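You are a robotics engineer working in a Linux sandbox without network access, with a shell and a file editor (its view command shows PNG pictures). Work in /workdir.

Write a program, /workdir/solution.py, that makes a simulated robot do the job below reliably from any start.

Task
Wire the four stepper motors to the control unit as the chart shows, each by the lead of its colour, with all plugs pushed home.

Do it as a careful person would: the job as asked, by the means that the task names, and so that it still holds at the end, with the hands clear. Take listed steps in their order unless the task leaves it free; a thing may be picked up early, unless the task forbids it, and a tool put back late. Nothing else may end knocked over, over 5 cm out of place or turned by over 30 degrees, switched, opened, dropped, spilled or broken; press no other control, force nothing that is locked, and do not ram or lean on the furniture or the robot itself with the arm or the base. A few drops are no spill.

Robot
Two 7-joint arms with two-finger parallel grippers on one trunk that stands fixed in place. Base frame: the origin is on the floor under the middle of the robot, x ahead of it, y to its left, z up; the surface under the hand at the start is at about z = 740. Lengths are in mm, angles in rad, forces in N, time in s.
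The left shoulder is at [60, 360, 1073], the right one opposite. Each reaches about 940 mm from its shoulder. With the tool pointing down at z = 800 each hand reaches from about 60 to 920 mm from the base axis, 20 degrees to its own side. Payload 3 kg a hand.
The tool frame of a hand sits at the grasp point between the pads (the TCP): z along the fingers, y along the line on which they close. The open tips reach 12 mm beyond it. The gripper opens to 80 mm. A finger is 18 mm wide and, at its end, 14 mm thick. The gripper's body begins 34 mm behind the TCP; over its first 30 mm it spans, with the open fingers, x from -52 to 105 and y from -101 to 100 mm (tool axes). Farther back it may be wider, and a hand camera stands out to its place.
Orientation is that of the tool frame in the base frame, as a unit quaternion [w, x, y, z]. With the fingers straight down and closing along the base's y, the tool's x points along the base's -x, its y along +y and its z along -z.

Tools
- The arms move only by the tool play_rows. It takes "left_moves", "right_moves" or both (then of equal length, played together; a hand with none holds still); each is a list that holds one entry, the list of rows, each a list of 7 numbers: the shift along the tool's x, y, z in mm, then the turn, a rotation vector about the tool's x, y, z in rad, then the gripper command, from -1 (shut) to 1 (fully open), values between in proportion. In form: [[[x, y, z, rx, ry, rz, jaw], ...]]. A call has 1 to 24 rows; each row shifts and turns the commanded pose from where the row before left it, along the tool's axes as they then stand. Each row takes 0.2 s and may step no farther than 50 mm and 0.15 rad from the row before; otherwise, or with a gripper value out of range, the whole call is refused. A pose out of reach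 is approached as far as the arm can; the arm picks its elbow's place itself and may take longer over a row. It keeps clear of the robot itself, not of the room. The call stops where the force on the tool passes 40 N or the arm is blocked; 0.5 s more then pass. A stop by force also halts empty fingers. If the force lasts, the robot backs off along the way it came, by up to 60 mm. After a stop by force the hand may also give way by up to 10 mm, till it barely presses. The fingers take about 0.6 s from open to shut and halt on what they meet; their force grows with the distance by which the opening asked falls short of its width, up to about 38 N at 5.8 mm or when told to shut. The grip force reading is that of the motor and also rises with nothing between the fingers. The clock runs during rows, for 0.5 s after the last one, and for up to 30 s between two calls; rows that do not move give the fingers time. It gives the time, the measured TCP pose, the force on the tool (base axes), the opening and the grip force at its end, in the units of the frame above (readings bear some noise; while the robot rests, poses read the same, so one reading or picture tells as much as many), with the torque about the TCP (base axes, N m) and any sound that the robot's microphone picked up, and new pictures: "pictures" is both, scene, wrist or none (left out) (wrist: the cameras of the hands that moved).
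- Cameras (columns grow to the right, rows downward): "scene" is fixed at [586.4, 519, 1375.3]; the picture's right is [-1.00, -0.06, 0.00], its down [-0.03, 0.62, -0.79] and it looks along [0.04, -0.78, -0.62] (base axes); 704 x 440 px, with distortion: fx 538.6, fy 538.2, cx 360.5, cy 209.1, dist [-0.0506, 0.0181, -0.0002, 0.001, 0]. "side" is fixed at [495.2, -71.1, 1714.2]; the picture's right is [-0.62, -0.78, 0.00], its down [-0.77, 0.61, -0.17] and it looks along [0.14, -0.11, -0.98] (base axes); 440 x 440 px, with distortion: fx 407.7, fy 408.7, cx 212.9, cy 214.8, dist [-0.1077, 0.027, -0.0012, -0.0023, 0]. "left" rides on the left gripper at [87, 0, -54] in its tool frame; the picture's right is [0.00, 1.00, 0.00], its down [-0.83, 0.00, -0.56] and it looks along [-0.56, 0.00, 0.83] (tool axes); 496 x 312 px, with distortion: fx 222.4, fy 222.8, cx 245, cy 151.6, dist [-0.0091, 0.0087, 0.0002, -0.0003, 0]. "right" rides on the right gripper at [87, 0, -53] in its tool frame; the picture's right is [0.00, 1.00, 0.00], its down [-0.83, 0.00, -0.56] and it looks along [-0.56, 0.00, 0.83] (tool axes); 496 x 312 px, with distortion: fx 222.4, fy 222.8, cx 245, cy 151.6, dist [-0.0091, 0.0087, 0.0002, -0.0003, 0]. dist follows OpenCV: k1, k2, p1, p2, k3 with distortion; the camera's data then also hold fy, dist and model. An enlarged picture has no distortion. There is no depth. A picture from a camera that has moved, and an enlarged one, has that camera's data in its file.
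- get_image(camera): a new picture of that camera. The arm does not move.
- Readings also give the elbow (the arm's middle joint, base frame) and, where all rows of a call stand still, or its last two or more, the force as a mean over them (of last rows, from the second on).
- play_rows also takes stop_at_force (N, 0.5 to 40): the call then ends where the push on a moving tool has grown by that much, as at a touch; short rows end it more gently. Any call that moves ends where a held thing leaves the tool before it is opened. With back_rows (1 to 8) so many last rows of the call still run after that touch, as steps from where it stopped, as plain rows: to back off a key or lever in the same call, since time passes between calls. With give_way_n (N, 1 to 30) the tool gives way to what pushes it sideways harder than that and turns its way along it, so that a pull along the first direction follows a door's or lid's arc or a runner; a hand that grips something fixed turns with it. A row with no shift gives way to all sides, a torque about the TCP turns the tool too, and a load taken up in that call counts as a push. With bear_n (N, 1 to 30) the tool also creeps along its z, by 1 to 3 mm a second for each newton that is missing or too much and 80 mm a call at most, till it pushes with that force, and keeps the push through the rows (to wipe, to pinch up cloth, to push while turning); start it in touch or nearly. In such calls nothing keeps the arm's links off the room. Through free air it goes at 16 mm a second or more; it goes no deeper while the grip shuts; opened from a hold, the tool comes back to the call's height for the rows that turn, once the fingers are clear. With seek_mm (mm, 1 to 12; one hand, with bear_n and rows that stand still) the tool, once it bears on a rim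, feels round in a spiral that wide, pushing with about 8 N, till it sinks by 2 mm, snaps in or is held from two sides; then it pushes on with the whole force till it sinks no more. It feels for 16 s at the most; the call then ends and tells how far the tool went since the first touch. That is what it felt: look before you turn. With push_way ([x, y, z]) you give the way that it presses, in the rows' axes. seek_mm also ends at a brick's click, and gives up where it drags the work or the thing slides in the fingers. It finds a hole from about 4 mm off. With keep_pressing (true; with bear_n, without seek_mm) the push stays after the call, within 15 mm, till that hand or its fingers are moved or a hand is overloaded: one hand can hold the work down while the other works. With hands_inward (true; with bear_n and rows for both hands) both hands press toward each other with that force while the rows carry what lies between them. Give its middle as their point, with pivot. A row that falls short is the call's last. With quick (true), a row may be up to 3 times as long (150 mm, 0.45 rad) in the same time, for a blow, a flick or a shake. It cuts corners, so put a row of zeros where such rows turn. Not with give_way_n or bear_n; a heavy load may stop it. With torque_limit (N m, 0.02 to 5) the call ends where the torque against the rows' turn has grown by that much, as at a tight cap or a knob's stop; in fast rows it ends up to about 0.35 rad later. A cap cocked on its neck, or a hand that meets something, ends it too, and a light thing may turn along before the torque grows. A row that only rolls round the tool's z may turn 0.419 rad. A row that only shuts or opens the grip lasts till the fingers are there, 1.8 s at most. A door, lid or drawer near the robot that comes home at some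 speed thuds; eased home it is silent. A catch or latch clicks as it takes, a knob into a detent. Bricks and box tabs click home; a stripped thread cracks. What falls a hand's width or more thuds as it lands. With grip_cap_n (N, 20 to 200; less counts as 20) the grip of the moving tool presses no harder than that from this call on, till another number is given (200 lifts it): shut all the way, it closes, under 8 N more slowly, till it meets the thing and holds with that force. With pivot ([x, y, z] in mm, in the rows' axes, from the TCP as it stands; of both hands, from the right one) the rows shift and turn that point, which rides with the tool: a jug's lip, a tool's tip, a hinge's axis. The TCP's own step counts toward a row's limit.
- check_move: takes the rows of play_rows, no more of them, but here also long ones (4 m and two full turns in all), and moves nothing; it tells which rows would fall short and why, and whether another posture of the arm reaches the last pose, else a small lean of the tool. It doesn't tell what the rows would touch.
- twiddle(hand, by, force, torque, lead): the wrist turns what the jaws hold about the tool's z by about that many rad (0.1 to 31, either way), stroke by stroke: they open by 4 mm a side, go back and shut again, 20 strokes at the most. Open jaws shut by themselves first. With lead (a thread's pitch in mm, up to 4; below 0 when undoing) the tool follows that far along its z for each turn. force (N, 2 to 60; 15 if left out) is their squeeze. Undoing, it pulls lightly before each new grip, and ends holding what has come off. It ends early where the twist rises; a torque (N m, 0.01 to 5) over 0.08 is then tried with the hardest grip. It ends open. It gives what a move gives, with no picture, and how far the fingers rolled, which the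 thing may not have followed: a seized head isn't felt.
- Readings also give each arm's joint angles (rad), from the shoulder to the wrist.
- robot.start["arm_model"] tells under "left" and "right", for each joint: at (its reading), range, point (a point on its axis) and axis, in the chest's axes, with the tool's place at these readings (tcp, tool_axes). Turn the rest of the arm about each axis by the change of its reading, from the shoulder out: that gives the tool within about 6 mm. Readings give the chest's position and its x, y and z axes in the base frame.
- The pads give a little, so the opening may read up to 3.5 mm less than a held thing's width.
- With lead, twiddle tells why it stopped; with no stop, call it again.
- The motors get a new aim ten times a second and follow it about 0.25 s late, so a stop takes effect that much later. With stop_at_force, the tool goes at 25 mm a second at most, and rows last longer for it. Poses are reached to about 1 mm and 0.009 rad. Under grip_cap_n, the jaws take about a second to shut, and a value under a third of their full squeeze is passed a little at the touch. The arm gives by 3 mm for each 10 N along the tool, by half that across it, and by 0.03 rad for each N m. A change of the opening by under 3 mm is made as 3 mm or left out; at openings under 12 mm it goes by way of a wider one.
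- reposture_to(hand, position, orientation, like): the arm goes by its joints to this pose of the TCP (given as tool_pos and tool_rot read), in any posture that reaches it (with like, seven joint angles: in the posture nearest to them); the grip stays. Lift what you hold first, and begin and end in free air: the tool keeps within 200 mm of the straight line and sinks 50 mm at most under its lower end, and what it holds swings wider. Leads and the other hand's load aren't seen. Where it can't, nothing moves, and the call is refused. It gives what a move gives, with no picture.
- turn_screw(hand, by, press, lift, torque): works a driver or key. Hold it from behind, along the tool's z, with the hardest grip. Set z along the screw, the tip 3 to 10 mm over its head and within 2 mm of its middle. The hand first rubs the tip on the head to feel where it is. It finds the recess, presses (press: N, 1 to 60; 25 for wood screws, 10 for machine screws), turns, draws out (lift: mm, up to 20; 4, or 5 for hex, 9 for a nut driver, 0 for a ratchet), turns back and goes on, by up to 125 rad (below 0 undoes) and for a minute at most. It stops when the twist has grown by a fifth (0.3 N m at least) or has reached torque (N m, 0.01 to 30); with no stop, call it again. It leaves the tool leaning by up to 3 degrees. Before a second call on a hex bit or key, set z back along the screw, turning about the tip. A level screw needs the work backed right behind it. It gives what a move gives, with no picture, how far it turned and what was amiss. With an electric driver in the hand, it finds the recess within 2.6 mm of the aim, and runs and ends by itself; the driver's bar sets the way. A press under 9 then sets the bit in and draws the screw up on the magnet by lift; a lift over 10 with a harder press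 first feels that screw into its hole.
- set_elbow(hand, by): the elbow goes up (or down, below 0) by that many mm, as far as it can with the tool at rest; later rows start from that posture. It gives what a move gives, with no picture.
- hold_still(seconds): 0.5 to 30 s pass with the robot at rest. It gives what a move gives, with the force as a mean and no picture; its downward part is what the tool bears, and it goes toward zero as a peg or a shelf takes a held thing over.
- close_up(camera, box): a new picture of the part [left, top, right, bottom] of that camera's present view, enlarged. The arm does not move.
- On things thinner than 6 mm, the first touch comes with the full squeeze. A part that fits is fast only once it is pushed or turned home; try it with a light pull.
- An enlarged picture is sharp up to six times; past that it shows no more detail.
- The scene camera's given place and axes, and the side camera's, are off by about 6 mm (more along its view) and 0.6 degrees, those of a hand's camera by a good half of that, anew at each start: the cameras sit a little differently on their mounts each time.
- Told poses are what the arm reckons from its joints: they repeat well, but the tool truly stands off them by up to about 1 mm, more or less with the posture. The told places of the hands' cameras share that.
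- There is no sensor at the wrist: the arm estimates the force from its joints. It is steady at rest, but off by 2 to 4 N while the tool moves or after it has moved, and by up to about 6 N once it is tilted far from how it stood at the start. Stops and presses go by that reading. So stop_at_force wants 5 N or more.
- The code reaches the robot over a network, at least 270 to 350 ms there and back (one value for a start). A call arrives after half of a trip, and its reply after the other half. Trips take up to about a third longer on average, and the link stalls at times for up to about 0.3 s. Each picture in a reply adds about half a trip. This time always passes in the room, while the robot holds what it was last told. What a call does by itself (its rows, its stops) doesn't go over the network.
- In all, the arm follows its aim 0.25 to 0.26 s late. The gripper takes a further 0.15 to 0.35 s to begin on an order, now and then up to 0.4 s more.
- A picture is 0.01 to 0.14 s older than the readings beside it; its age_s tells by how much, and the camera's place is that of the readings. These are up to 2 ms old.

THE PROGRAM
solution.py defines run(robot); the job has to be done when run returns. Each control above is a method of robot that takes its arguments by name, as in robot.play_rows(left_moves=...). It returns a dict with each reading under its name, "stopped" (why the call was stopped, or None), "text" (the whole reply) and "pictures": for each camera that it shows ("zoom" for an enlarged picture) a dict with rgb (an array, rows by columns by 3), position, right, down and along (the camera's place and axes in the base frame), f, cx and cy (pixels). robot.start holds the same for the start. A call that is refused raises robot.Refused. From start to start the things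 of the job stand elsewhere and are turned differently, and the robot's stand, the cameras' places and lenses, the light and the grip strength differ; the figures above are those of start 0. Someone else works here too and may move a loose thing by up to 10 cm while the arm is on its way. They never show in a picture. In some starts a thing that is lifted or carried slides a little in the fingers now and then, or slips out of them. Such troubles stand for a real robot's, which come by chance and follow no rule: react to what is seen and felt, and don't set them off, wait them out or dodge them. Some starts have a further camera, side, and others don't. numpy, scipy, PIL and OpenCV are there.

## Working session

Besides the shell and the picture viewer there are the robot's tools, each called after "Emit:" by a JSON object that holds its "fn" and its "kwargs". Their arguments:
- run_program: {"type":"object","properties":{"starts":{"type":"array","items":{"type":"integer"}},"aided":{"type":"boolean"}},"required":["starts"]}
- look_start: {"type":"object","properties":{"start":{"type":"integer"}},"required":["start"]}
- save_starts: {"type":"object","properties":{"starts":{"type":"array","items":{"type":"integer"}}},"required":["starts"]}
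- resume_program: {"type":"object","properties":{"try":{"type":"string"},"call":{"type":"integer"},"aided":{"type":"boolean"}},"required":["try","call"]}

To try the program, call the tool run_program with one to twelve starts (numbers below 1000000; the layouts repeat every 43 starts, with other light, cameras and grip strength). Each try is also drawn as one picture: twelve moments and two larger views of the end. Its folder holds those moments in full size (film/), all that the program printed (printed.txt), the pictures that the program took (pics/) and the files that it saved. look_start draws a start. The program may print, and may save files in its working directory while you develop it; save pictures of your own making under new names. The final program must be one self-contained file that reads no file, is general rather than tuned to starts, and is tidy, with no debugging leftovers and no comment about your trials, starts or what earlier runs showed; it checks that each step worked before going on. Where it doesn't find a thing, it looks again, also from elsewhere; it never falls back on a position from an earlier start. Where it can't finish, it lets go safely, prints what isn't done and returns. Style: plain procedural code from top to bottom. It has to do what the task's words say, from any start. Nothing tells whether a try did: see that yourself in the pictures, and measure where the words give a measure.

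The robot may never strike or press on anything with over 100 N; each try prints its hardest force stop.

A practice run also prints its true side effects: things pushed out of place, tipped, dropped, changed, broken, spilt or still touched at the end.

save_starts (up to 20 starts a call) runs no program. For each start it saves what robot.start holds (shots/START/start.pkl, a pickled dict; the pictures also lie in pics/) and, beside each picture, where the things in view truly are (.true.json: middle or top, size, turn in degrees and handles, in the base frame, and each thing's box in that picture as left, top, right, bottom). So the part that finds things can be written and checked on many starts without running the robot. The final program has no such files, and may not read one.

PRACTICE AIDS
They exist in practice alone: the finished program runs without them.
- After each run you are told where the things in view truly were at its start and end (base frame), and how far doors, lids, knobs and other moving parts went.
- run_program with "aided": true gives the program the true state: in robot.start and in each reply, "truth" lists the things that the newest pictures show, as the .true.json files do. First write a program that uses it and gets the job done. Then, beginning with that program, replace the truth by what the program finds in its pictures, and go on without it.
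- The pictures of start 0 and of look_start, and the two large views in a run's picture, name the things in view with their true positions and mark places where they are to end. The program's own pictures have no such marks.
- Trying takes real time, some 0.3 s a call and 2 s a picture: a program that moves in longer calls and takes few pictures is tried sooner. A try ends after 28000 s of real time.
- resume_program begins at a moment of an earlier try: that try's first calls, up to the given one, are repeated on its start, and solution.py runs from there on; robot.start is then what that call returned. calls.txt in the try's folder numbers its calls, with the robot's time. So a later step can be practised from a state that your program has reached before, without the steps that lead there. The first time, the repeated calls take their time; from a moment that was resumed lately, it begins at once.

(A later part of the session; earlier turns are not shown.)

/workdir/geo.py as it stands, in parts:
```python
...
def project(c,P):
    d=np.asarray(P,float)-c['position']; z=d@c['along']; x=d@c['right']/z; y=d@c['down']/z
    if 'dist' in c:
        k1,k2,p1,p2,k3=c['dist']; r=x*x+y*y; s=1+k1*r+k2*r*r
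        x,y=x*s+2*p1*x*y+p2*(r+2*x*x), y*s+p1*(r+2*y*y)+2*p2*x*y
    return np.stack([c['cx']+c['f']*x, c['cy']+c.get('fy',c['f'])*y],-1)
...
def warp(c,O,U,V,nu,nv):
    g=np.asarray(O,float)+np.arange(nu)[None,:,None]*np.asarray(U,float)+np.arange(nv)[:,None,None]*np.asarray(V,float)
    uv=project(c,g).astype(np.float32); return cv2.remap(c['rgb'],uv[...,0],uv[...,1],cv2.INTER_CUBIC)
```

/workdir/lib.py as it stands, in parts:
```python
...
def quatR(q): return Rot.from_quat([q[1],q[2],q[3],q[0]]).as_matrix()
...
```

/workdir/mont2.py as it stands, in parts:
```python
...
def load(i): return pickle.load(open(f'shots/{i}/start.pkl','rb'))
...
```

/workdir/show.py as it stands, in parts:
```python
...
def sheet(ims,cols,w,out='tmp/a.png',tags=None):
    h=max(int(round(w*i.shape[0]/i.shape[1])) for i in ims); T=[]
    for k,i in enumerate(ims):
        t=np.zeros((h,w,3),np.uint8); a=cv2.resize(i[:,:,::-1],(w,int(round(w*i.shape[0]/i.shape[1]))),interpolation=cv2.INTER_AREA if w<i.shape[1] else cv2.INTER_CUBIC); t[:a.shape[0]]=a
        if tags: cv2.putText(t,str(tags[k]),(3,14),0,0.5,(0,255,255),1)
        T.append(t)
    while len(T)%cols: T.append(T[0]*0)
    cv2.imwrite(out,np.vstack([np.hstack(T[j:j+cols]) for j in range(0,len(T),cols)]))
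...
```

View /workdir/tmp/a.png

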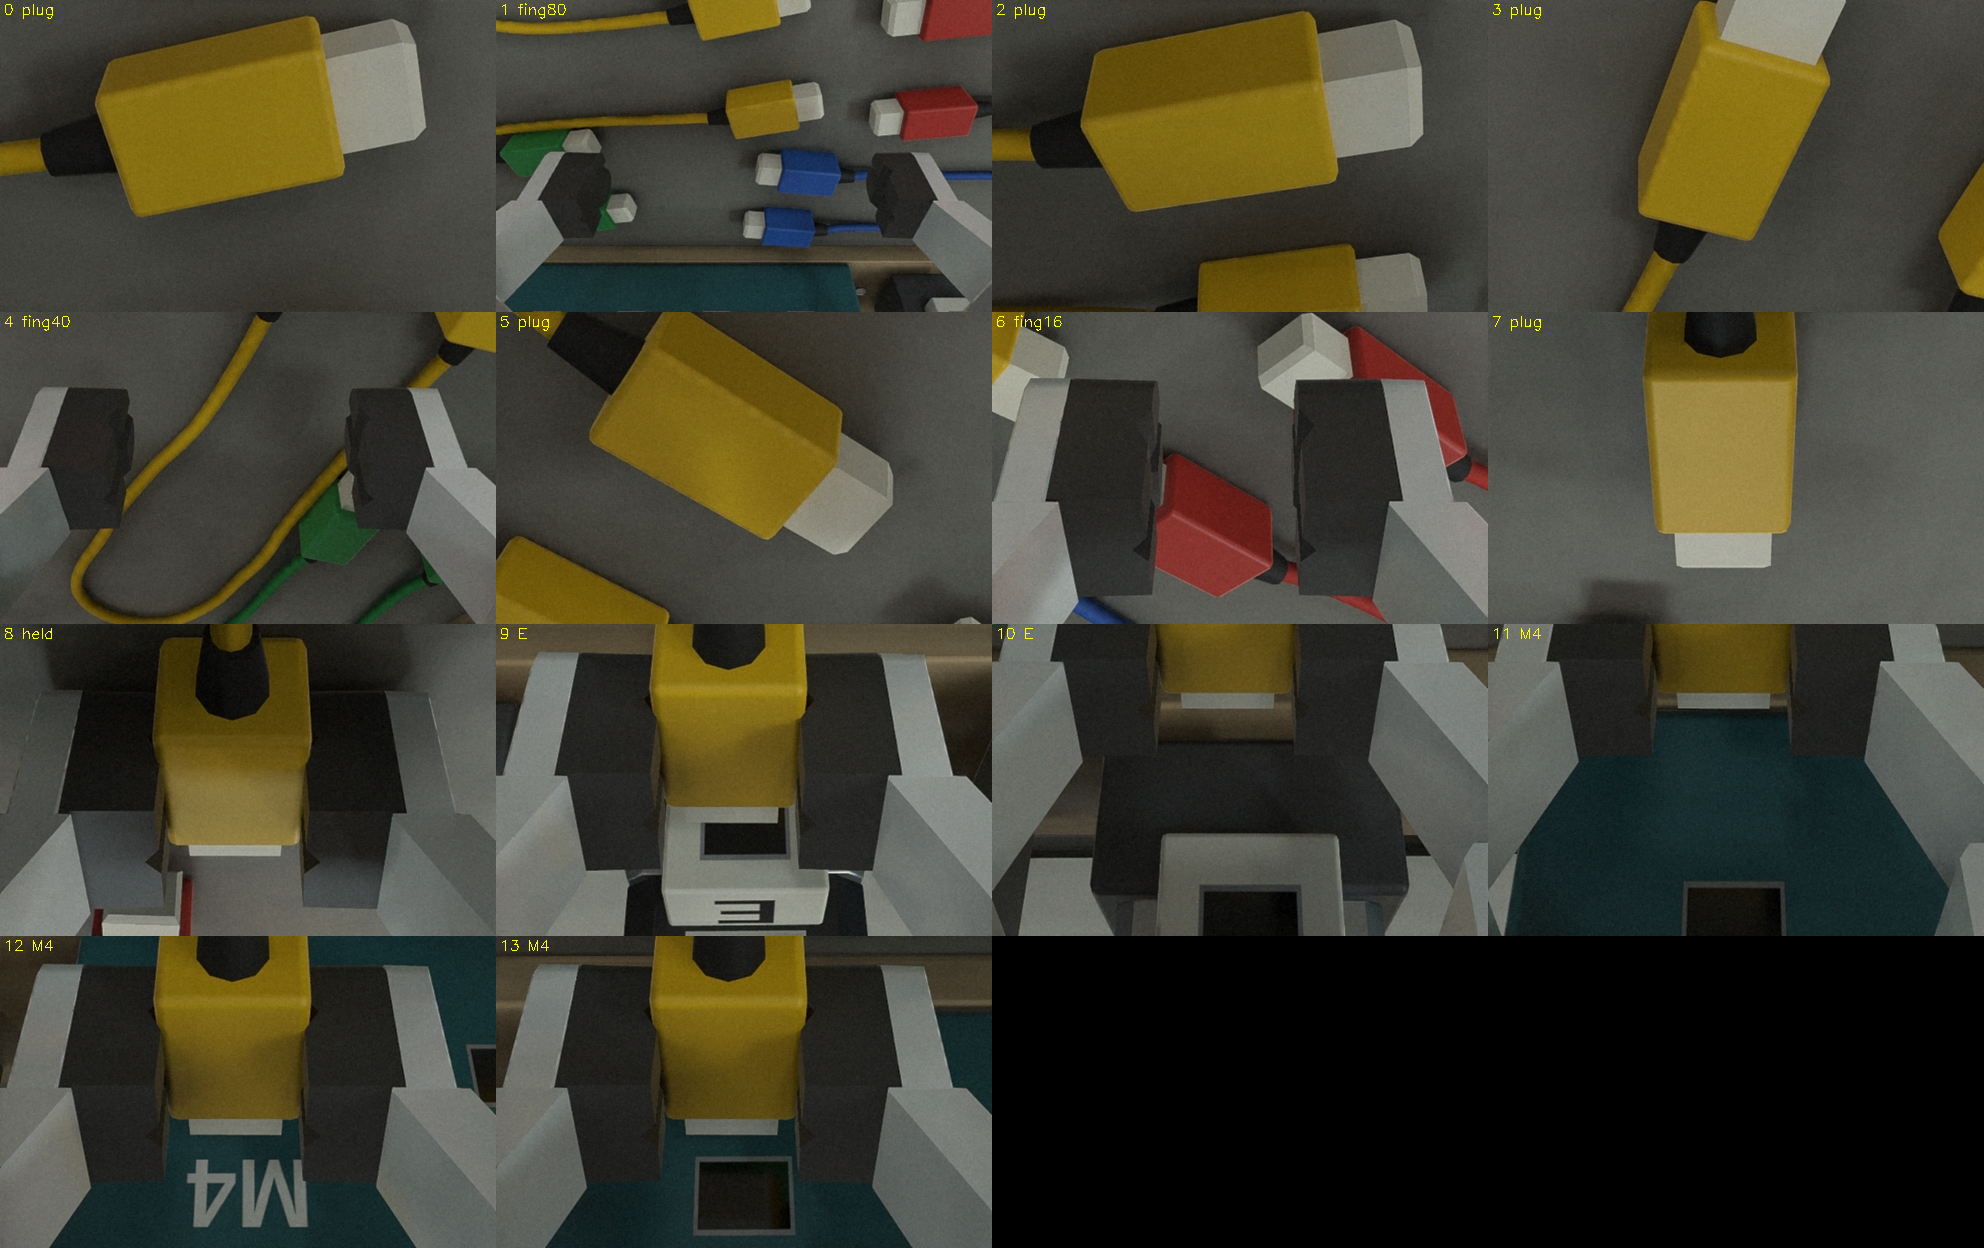

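```bash
cd /workdir
cat > dims.py <<'E'
from geo import *; from lib import quatR; from show import sheet
from scipy.spatial.transform import Rotation as Rot
from scipy.optimize import least_squares
from scipy.ndimage import map_coordinates, gaussian_filter1d
import itertools
o=pickle.load(open('runs/005_start0/views.pkl','rb'))
def rbox(lo,hi,r):
    V=[]
    dirs=[np.array(d)/np.linalg.norm(d) for d in itertools.product((0,1),repeat=3) if any(d)]
    for s in itertools.product((-1,1),repeat=3):
        s=np.array(s); c=np.where(s>0,np.array(hi)-r,np.array(lo)+r)
        V+=[c+r*d*s for d in dirs]
    return np.array(V)
def parts(d):
    Lb,r,Ln,wn,hn,cl,cw=d
    body=rbox([-Lb,-8,-6.5],[0,8,6.5],r)
    nose=np.array([[a,sy*(wn/2-k),sz*(hn/2-k)] for a,k in((0,0),(Ln-cl,0),(Ln,cw)) for sy in(-1,1) for sz in(-1,1)])
    return body,nose
def world(x,V): return x[:3]+V@Rot.from_rotvec(x[3:6]).as_matrix().T
def samples(c,x,d,R):
    B,N=[world(x,V) for V in parts(d)]; rgb=c['rgb'].astype(float)
    ch=[(rgb[...,0]+rgb[...,1])/2-rgb[...,2],rgb[...,2]]
    hulls=[cv2.convexHull(project(c,V).astype(np.float32),returnPoints=False)[:,0] for V in(B,N)]
    polys=[project(c,V)[h].astype(np.float32) for V,h in zip((B,N),hulls)]
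    front=(c['position']-x[:3])@Rot.from_rotvec(x[3:6]).as_matrix()[:,0]>0
    out=[]
    for k in range(2):
        h=hulls[k];p=polys[k]
        for i in range(len(h)):
            a,b=p[i],p[(i+1)%len(h)];L=np.linalg.norm(b-a)
            if L<4: continue
            t=(b-a)/L;n=np.array([t[1],-t[0]])
            if n@(a-p.mean(0))<0:n=-n
            m=int(L/4)
            for s in (np.arange(m)+.5)/m:
                q=a+s*(b-a)
                if (k==0)==front and cv2.pointPolygonTest(polys[1-k],(float(q[0]),float(q[1])),True)>-3: continue
                if not(R<q[0]<495-R and R<q[1]<311-R): continue
                g=np.arange(-R,R+.1,.25); pts=q+g[:,None,None]*n+np.arange(-2,3)[None,:,None]*t
                pr=map_coordinates(ch[k],[pts[...,1],pts[...,0]],order=1).mean(1); e=-gaussian_filter1d(pr,3,order=1); j=e.argmax()
                if e[j]>.8 and 0<j<len(g)-1: out.append((k,h[i],h[(i+1)%len(h)],s,n,q+g[j]*n))
    return out,polys
idx=[0,2,3,5,7]; d=np.array([26,.8,10,13,10,1.5,1.]); yaw=np.radians(103)
X=np.array([[625+12.5*np.cos(yaw),-96+12.5*np.sin(yaw),746.5,0,0,yaw]]*5)
for i,x in zip(idx,X):
    c=o[i][2]; rgb=c['rgb'].astype(float); m=((rgb[...,0]+rgb[...,1])/2-rgb[...,2]>40).astype(np.uint8); m=cv2.morphologyEx(m,cv2.MORPH_OPEN,np.ones((45,45)))
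    n,l,st,ce=cv2.connectedComponentsWithStats(m); k=1+st[1:,4].argmax(); cc=world(x,np.array([-13,0,0.])); dd=(ce[k]-project(c,cc))/c['f']*((cc-c['position'])@c['along']); x[:3]+=dd[0]*c['right']+dd[1]*c['down']
for it,R in enumerate((25,15,10,6,4,4,3,3)):
    SS=[samples(o[i][2],x,d,R)[0] for i,x in zip(idx,X)]
    def res(z):
        r=[];P=parts(z[:7])
        for j,i in enumerate(idx):
            x=z[7+6*j:13+6*j]; uv=[project(o[i][2],world(x,V)) for V in P]
            r+=[n@(uv[k][a]*(1-s)+uv[k][b]*s-q) for k,a,b,s,n,q in SS[j]]
            r+=list((x[3:]-[0,0,yaw])*30)
        return np.r_[r,(z[:7]-d)*(10 if it<2 else .1)]
    s=least_squares(res,np.r_[d,X.ravel()],loss='soft_l1',f_scale=.5); d=s.x[:7];X=s.x[7:].reshape(5,6); print(d.round(2),np.median(abs(s.fun)))
print(X.round(3)); ims=[]
for i,x in zip(idx,X):
    im=o[i][2]['rgb'].copy()
    for p in samples(o[i][2],x,d,3)[1]: cv2.polylines(im,[(p*16).astype(np.int32)],True,(255,0,255),1,cv2.LINE_AA,4)
    ims.append(im)
sheet(ims,3,496)
E
python3 dims.py
```

```text
[26.02  1.01 10.16 11.81  8.3   1.8   0.95] 0.12029411460851172
[26.04  1.04 10.13 11.81  8.2   1.6   0.89] 0.0864840211243191
[26.02  1.09 10.11 11.81  8.14  1.54  0.9 ] 0.03529932945799921
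[26.01  1.09 10.11 11.81  8.14  1.54  0.9 ] 0.01832273505113839
[26.01  1.09 10.11 11.81  8.14  1.54  0.91] 0.012280048325565016
[26.01  1.1  10.1  11.8   8.14  1.53  0.91] 0.012975780575470778
[26.01  1.1  10.1  11.8   8.13  1.54  0.91] 0.012117763783443654
[26.    1.11 10.1  11.8   8.13  1.53  0.9 ] 0.01266408440963981
[[ 6.17237e+02 -8.59520e+01  7.45375e+02  1.50000e-02  9.00000e-03
   1.79600e+00]
 [ 6.17932e+02 -8.59470e+01  7.44164e+02  1.90000e-02  3.00000e-03
   1.80200e+00]
 [ 6.18708e+02 -8.02320e+01  7.45354e+02  1.20000e-02  1.00000e-03
   1.79400e+00]
 [ 6.20458e+02 -8.92530e+01  7.45437e+02  1.20000e-02  3.00000e-03
   1.80000e+00]
 [ 6.25391e+02 -8.89160e+01  7.44045e+02 -3.00000e-03 -1.00000e-03
   1.79500e+00]]
```

View /workdir/tmp/a.png

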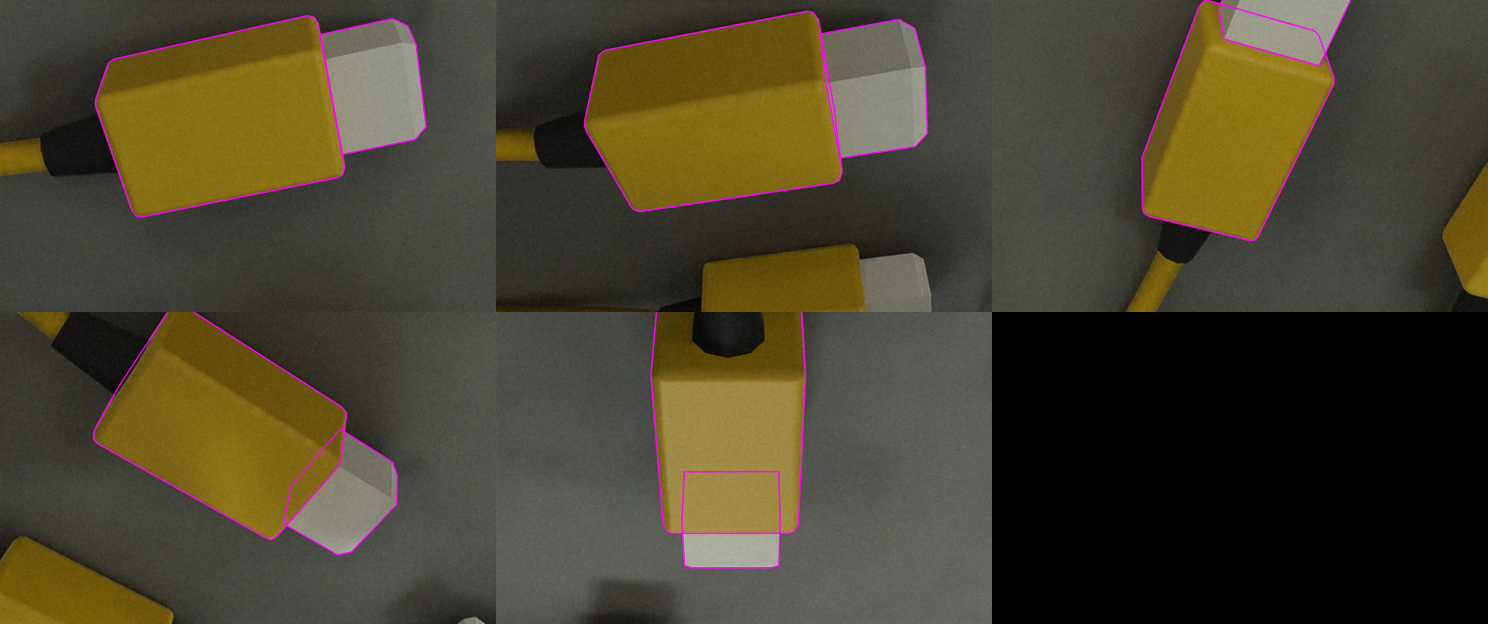

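```bash
cd /workdir
cat > fing.py <<'E'
from geo import *; from lib import quatR; from show import sheet
from scipy.ndimage import map_coordinates, gaussian_filter1d
from scipy.optimize import least_squares
C=[]
for i in range(32):
    d=pickle.load(open(f'shots/{i}/start.pkl','rb'))
    for h in('left','right'):
        c=dict(d['pictures'][h]); p=np.array(d[h+'_tool_pos']);R=quatR(d[h+'_tool_rot'])
        c['position']=R.T@(c['position']-p)
        for k in('right','down','along'): c[k]=R.T@c[k]
        c['w']=d[h+'_grip_width']; C.append(c)
        if i<4: print(h,c['position'].round(2),c['right'],c['along'],c['f'],c['cx'],c['cy'],c['dist'],c['w'])
print(np.mean([c['position'] for c in C],0),np.std([c['position'] for c in C],0),np.mean([c['right'] for c in C],0),np.std([c['right'] for c in C],0))
def segs(g,w):
    return [(np.array([9,s*(w/2+g[0]),9.]),np.array([9,s*(w/2+g[1]),g[2]+2]),s) for s in(-1,1)]+[(np.array([6.5,s*(w/2+g[3]),g[2]]),np.array([-7,s*(w/2+g[4]),g[2]]),s) for s in(-1,1)]
def pts(g,w):
    t=np.linspace(0,1,8)[:,None]; return np.array([a+(b-a)*t for a,b,s in segs(g,w)])
def normals(uv):
    t=uv[:,-1]-uv[:,0]; t/=np.linalg.norm(t,axis=1,keepdims=True); n=np.stack([t[:,1],-t[:,0]],1); n*=np.sign(n[:,:1])*np.array([-1,1,-1,1])[:,None]; return n[:,None]
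def samp(G,uv): return map_coordinates(G,[uv[...,1],uv[...,0]],order=1,mode='nearest')
g=np.array([9,10,-6,10,10.]); E=np.zeros((64,3))
grid=np.stack(np.meshgrid(*[np.arange(-9,9.1,.75)]*3),-1).reshape(-1,3)
for it in range(5):
    obs=[]
    for k,c in enumerate(C):
        G=c['rgb'].mean(2); P=pts(g,c['w']); n=normals(project(c,P))
        if it<2:
            uv=project(c,P[None]-grid[:,None,None]); L=np.log(G+15); sc=np.minimum(samp(L,uv+1.5*n)-samp(L,uv-1.5*n),.7).mean((1,2)); E[k]=grid[sc.argmax()]
        uv=project(c,P-E[k]); s=np.arange(-3,3.1,.1); pr=samp(G,uv[:,:,None]+n[:,:,None]*s[:,None]); j=gaussian_filter1d(pr,6,order=1).argmax(-1); obs.append((uv+n*s[j][...,None],n))
    def res(z):
        e=z[5:].reshape(-1,3); return np.concatenate([((project(c,pts(z[:5],c['w'])-e[k])-obs[k][0])*obs[k][1]).sum(-1).ravel() for k,c in enumerate(C)]+[e.ravel()*.1])
    s=least_squares(res,np.r_[g,E.ravel()],loss='soft_l1',f_scale=.3); g=s.x[:5];E=s.x[5:].reshape(-1,3); print(g.round(2),np.median(abs(s.fun)),E.mean(0).round(2),E.std(0).round(2),abs(E).max(0).round(1))
print(E[:4].round(2)); ims=[]
for k in range(0,64,7):
    c=C[k]; im=cv2.resize(c['rgb'][190:280,70:420],None,fx=2,fy=2,interpolation=cv2.INTER_CUBIC)
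    for q in project(c,pts(g,c['w'])-E[k]).reshape(-1,2): cv2.circle(im,tuple(((q-[70,190])*2+.5).round().astype(int)),1,(255,0,0),-1)
    ims.append(im)
sheet(ims,2,700)
E
python3 fing.py
```

```text
left [ 87.3  -0.2 -54.2] [ 0.001   1.     -0.0029] [-0.563   0.0029  0.8265] 222.4 245.0 151.6 [-0.0091  0.0087  0.0002 -0.0003  0.    ] 80.1
right [ 87.2  -0.4 -53.8] [ 9.0e-04  1.0e+00 -2.2e-03] [-0.5633  0.0024  0.8263] 222.4 245.0 151.6 [-0.0091  0.0087  0.0002 -0.0003  0.    ] 80.1
left [ 87.7  -0.2 -54.3] [1.5e-03 1.0e+00 6.0e-04] [-5.622e-01  3.000e-04  8.270e-01] 222.4 245.0 151.6 [-0.0091  0.0087  0.0002 -0.0003  0.    ] 80.0
right [ 86.5  -0.4 -53.9] [8.0e-04 1.0e+00 1.3e-03] [-5.618e-01 -6.000e-04  8.273e-01] 222.4 245.0 151.6 [-0.0091  0.0087  0.0002 -0.0003  0.    ] 80.0
left [ 86.3   0.7 -54.2] [-7.e-04  1.e+00 -2.e-04] [-5.619e-01 -2.000e-04  8.272e-01] 222.4 245.0 151.6 [-0.0091  0.0087  0.0002 -0.0003  0.    ] 80.0
right [ 86.9   0.7 -54. ] [-1.3e-03  1.0e+00 -3.0e-04] [-5.620e-01 -4.000e-04  8.271e-01] 222.4 245.0 151.6 [-0.0091  0.0087  0.0002 -0.0003  0.    ] 80.0
left [ 87.7  -0.6 -54.5] [6.e-04 1.e+00 2.e-04] [-5.637e-01  2.000e-04  8.260e-01] 222.4 245.0 151.6 [-0.0091  0.0087  0.0002 -0.0003  0.    ] 80.0
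right [ 86.5  -0.3 -54.6] [ 5.e-04  1.e+00 -1.e-04] [-5.640e-01  3.000e-04  8.258e-01] 222.4 245.0 151.6 [-0.0091  0.0087  0.0002 -0.0003  0.    ] 80.0
[ 8.65661190e+01 -3.49432368e-03 -5.42298627e+01] [0.5884041  0.51839897 0.23084901] [1.60829154e-04 1.00000101e+00 1.23467919e-04] [8.69389692e-04 3.78558176e-06 9.96859470e-04]
[ 8.98  9.6  -8.77  6.25  6.21] 0.17296600245443272 [-0.45 -0.14 -0.29] [3.18 2.13 3.17] [10.3  4.7  8.3]
[ 9.35  9.57 -6.1   7.81  7.64] 0.20618469371506626 [ 0.03 -0.05  0.85] [3.05 2.32 2.98] [8.  7.8 8.8]
[ 9.4   9.56 -5.67  8.32  8.26] 0.16509192085625635 [ 0.04 -0.06  0.75] [3.04 2.35 3.04] [8.1 7.9 8.8]
[ 9.38  9.56 -5.9   8.14  8.13] 0.15911911402887916 [ 0.03 -0.06  0.67] [3.03 2.35 3.05] [8.1 8.  8.8]
[ 9.38  9.57 -5.66  8.29  8.28] 0.169121925515137 [ 0.04 -0.06  0.76] [3.03 2.36 3.05] [8.1 8.1 8.9]
[[ 2.16 -0.03 -1.06]
 [-4.99  1.85 -1.66]
 [ 4.83 -1.61 -5.35]
 [ 3.02  3.78 -0.49]]
```

View /workdir/tmp/a.png

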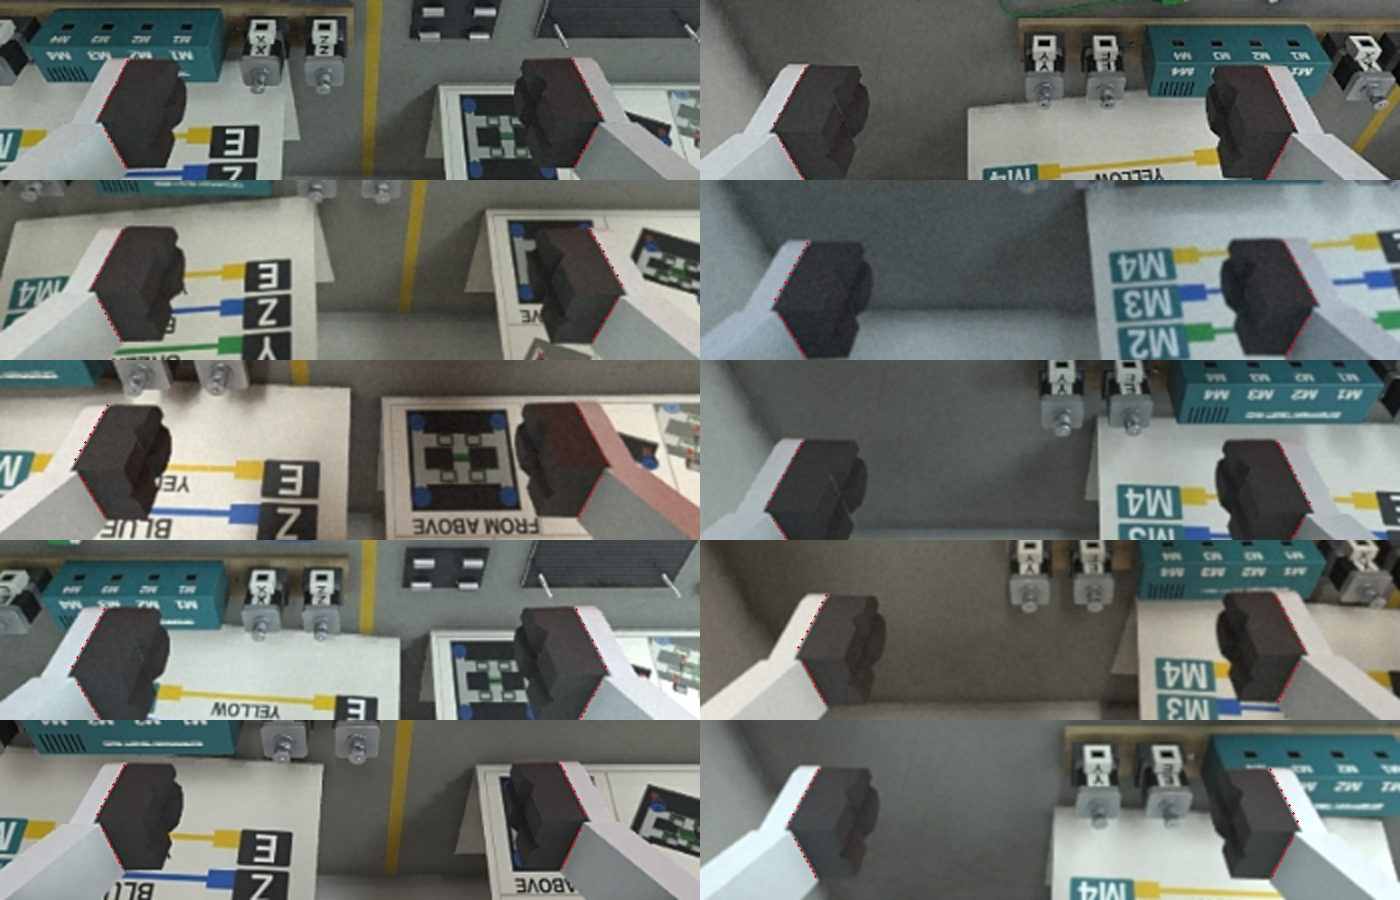

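```bash
cd /workdir
python3 -c "
from geo import *; from lib import quatR; from show import sheet
o=pickle.load(open('runs/005_start0/views.pkl','rb')); T=[]
for i,y in((13,-196),(9,-280),(10,-280),(11,-196)):
    _,r,c=o[i]; R=quatR(r['right_tool_rot']); c['position']=c['position']+R@[-5,1.85,-1.66]; s=.06
    im=warp(c,[784.5,y+15,779+15],[0,-s,0],[0,0,-s],500,500); T.append(np.clip(im*1.7,0,255).astype(np.uint8))
    g=im.mean(2)
    if i==13:
        print(np.round(g[230:270].mean(0)[110:170:2])); print(np.round(g[230:270].mean(0)[330:390:2])); print(np.round(g[:,230:270].mean(1)[140:220:2])); print(np.round(g[:,230:270].mean(1)[300:380:2]))
sheet(T,4,400)"
```

```text
[38. 37. 35. 35. 36. 36. 36. 35. 34. 34. 34. 35. 43. 57. 64. 66. 66. 55.
 30. 14. 12. 13. 13. 13. 12. 12. 12. 13. 13. 12.]
[21. 21. 22. 21. 20. 20. 19. 19. 20. 20. 21. 21. 21. 20. 17. 21. 45. 67.
 72. 70. 69. 57. 42. 37. 39. 40. 39. 39. 40. 40.]
[38. 52. 68. 72. 70. 71. 73. 60. 37. 25. 26. 27. 27. 26. 28. 27. 26. 26.
 25. 24. 23. 22. 22. 22. 22. 22. 21. 21. 21. 21. 21. 20. 20. 21. 20. 21.
 20. 20. 21. 22.]
[  7.   8.  14.  37.  60.  65.  61.  61.  60.  50.  36.  31.  31.  31.
  31.  31.  31.  30.  30.  30.  31.  31.  31.  31.  30.  31.  32.  31.
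  31.  30.  28.  28.  29.  25.  30.  61.  99. 109. 105. 102.]
```

View /workdir/tmp/a.png

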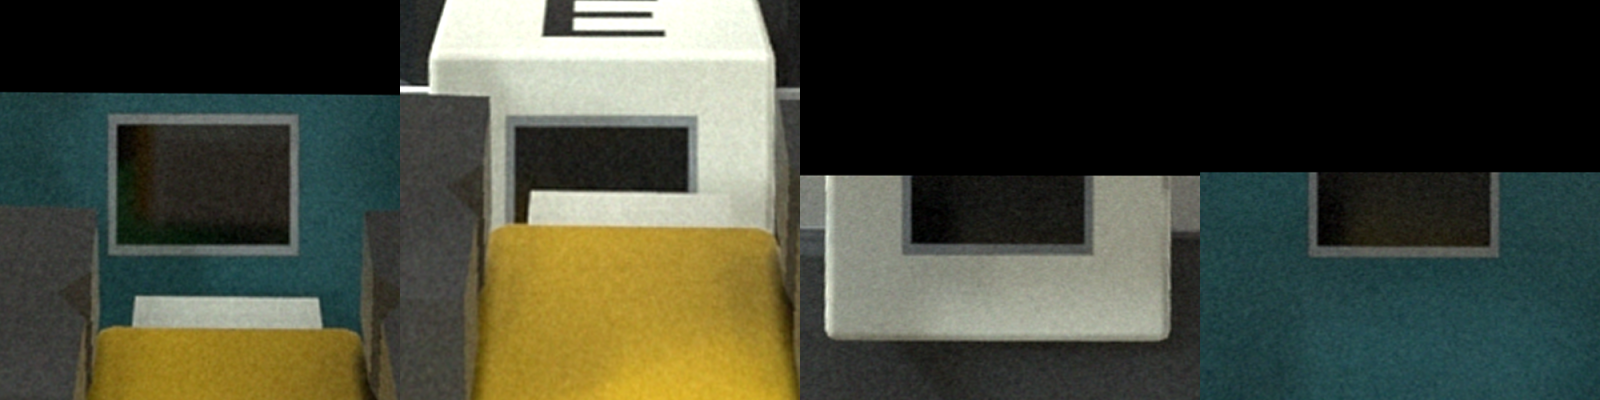

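```bash
cd /workdir
cat > col.py <<'E'
from geo import *; from lib import quatR
import collections
S=collections.defaultdict(list)
for i in range(32):
    d=pickle.load(open(f'shots/{i}/start.pkl','rb'))
    for h in('left','right'):
        c=d['pictures'][h]; rgb=cv2.GaussianBlur(c['rgb'].astype(np.float32),(0,0),.7)
        g=np.stack(np.meshgrid(np.arange(600,760,5),np.arange(-350,150,5),[740]),-1).reshape(-1,3); uv=project(c,g).round().astype(int); ok=(uv[:,0]>=0)&(uv[:,0]<496)&(uv[:,1]>=0)&(uv[:,1]<200)
        grey=np.median(rgb[uv[ok,1],uv[ok,0]],0); S['grey'].append(grey); wb=rgb/grey; hsv=cv2.cvtColor(wb,cv2.COLOR_RGB2HSV)
        for t in json.load(open(f'shots/{i}/pics/000_{h}.true.json'))['things']:
            if 'plug' in t['name'] or 'nut' in t['name']:
                u,v=project(c,t['centre']).round().astype(int)
                if 8<u<488 and 8<v<200:
                    w=hsv[v-4:v+5,u-4:u+5].reshape(-1,3); k=np.argsort(-w[:,1]*w[:,2])[:12]; m=w[k]; m[:,0]=(m[:,0]+60)%360-60; S[t['name']].append(np.median(m,0))
                    if 'plug' in t['name']: w=wb[v-7:v+8,u-16:u+17].reshape(-1,3); S['white'].append([np.sort(w.min(1))[-5]]*3) if len(w)>9 else 0
        hh=hsv[:200][(hsv[:200,:,0]>160)&(hsv[:200,:,0]<205)&(hsv[:200,:,1]>.3)]
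        if len(hh)>500: S['teal'].append(np.median(hh,0))
for k,v in S.items(): print(k,len(v),np.percentile(v,[0,3,50,97,100],axis=0).T.round(2).tolist())
E
python3 col.py | sed 's/\(\.[0-9][0-9]\)[0-9]*/\1/g'
```

```text
grey 64 [[68.04, 75.1, 91.4, 113.64, 119.03], [71.28, 75.83, 94.25, 115.29, 126.1], [64.51, 68.62, 89.89, 111.16, 126.35]]
red plug 122 [[-2.0, -0.56, 1.63, 2.81, 3.45], [0.54, 0.58, 0.69, 0.73, 0.74], [1.58, 1.61, 1.77, 1.94, 2.06]]
white 487 [[1.42, 1.6, 1.94, 2.21, 2.46], [1.42, 1.6, 1.94, 2.21, 2.46], [1.42, 1.6, 1.94, 2.21, 2.46]]
green plug 123 [[133.66, 134.35, 137.78, 140.39, 140.55], [0.56, 0.57, 0.6, 0.66, 0.67], [0.95, 0.99, 1.17, 1.32, 1.36]]
blue plug 126 [[219.01, 220.08, 221.57, 223.04, 223.33], [0.65, 0.67, 0.72, 0.76, 0.77], [1.43, 1.48, 1.72, 1.86, 2.18]]
yellow plug 122 [[45.45, 45.8, 46.92, 48.52, 49.44], [0.64, 0.72, 0.8, 0.85, 0.85], [1.7, 1.76, 1.94, 2.14, 2.16]]
levelling nut 114 [[217.6, 218.15, 219.43, 221.03, 221.42], [0.6, 0.63, 0.68, 0.7, 0.7], [1.03, 1.17, 1.77, 1.99, 2.11]]
teal 45 [[188.13, 188.27, 192.75, 195.07, 195.68], [0.49, 0.5, 0.54, 0.59, 0.59], [0.69, 0.81, 0.99, 1.1, 1.14]]
```

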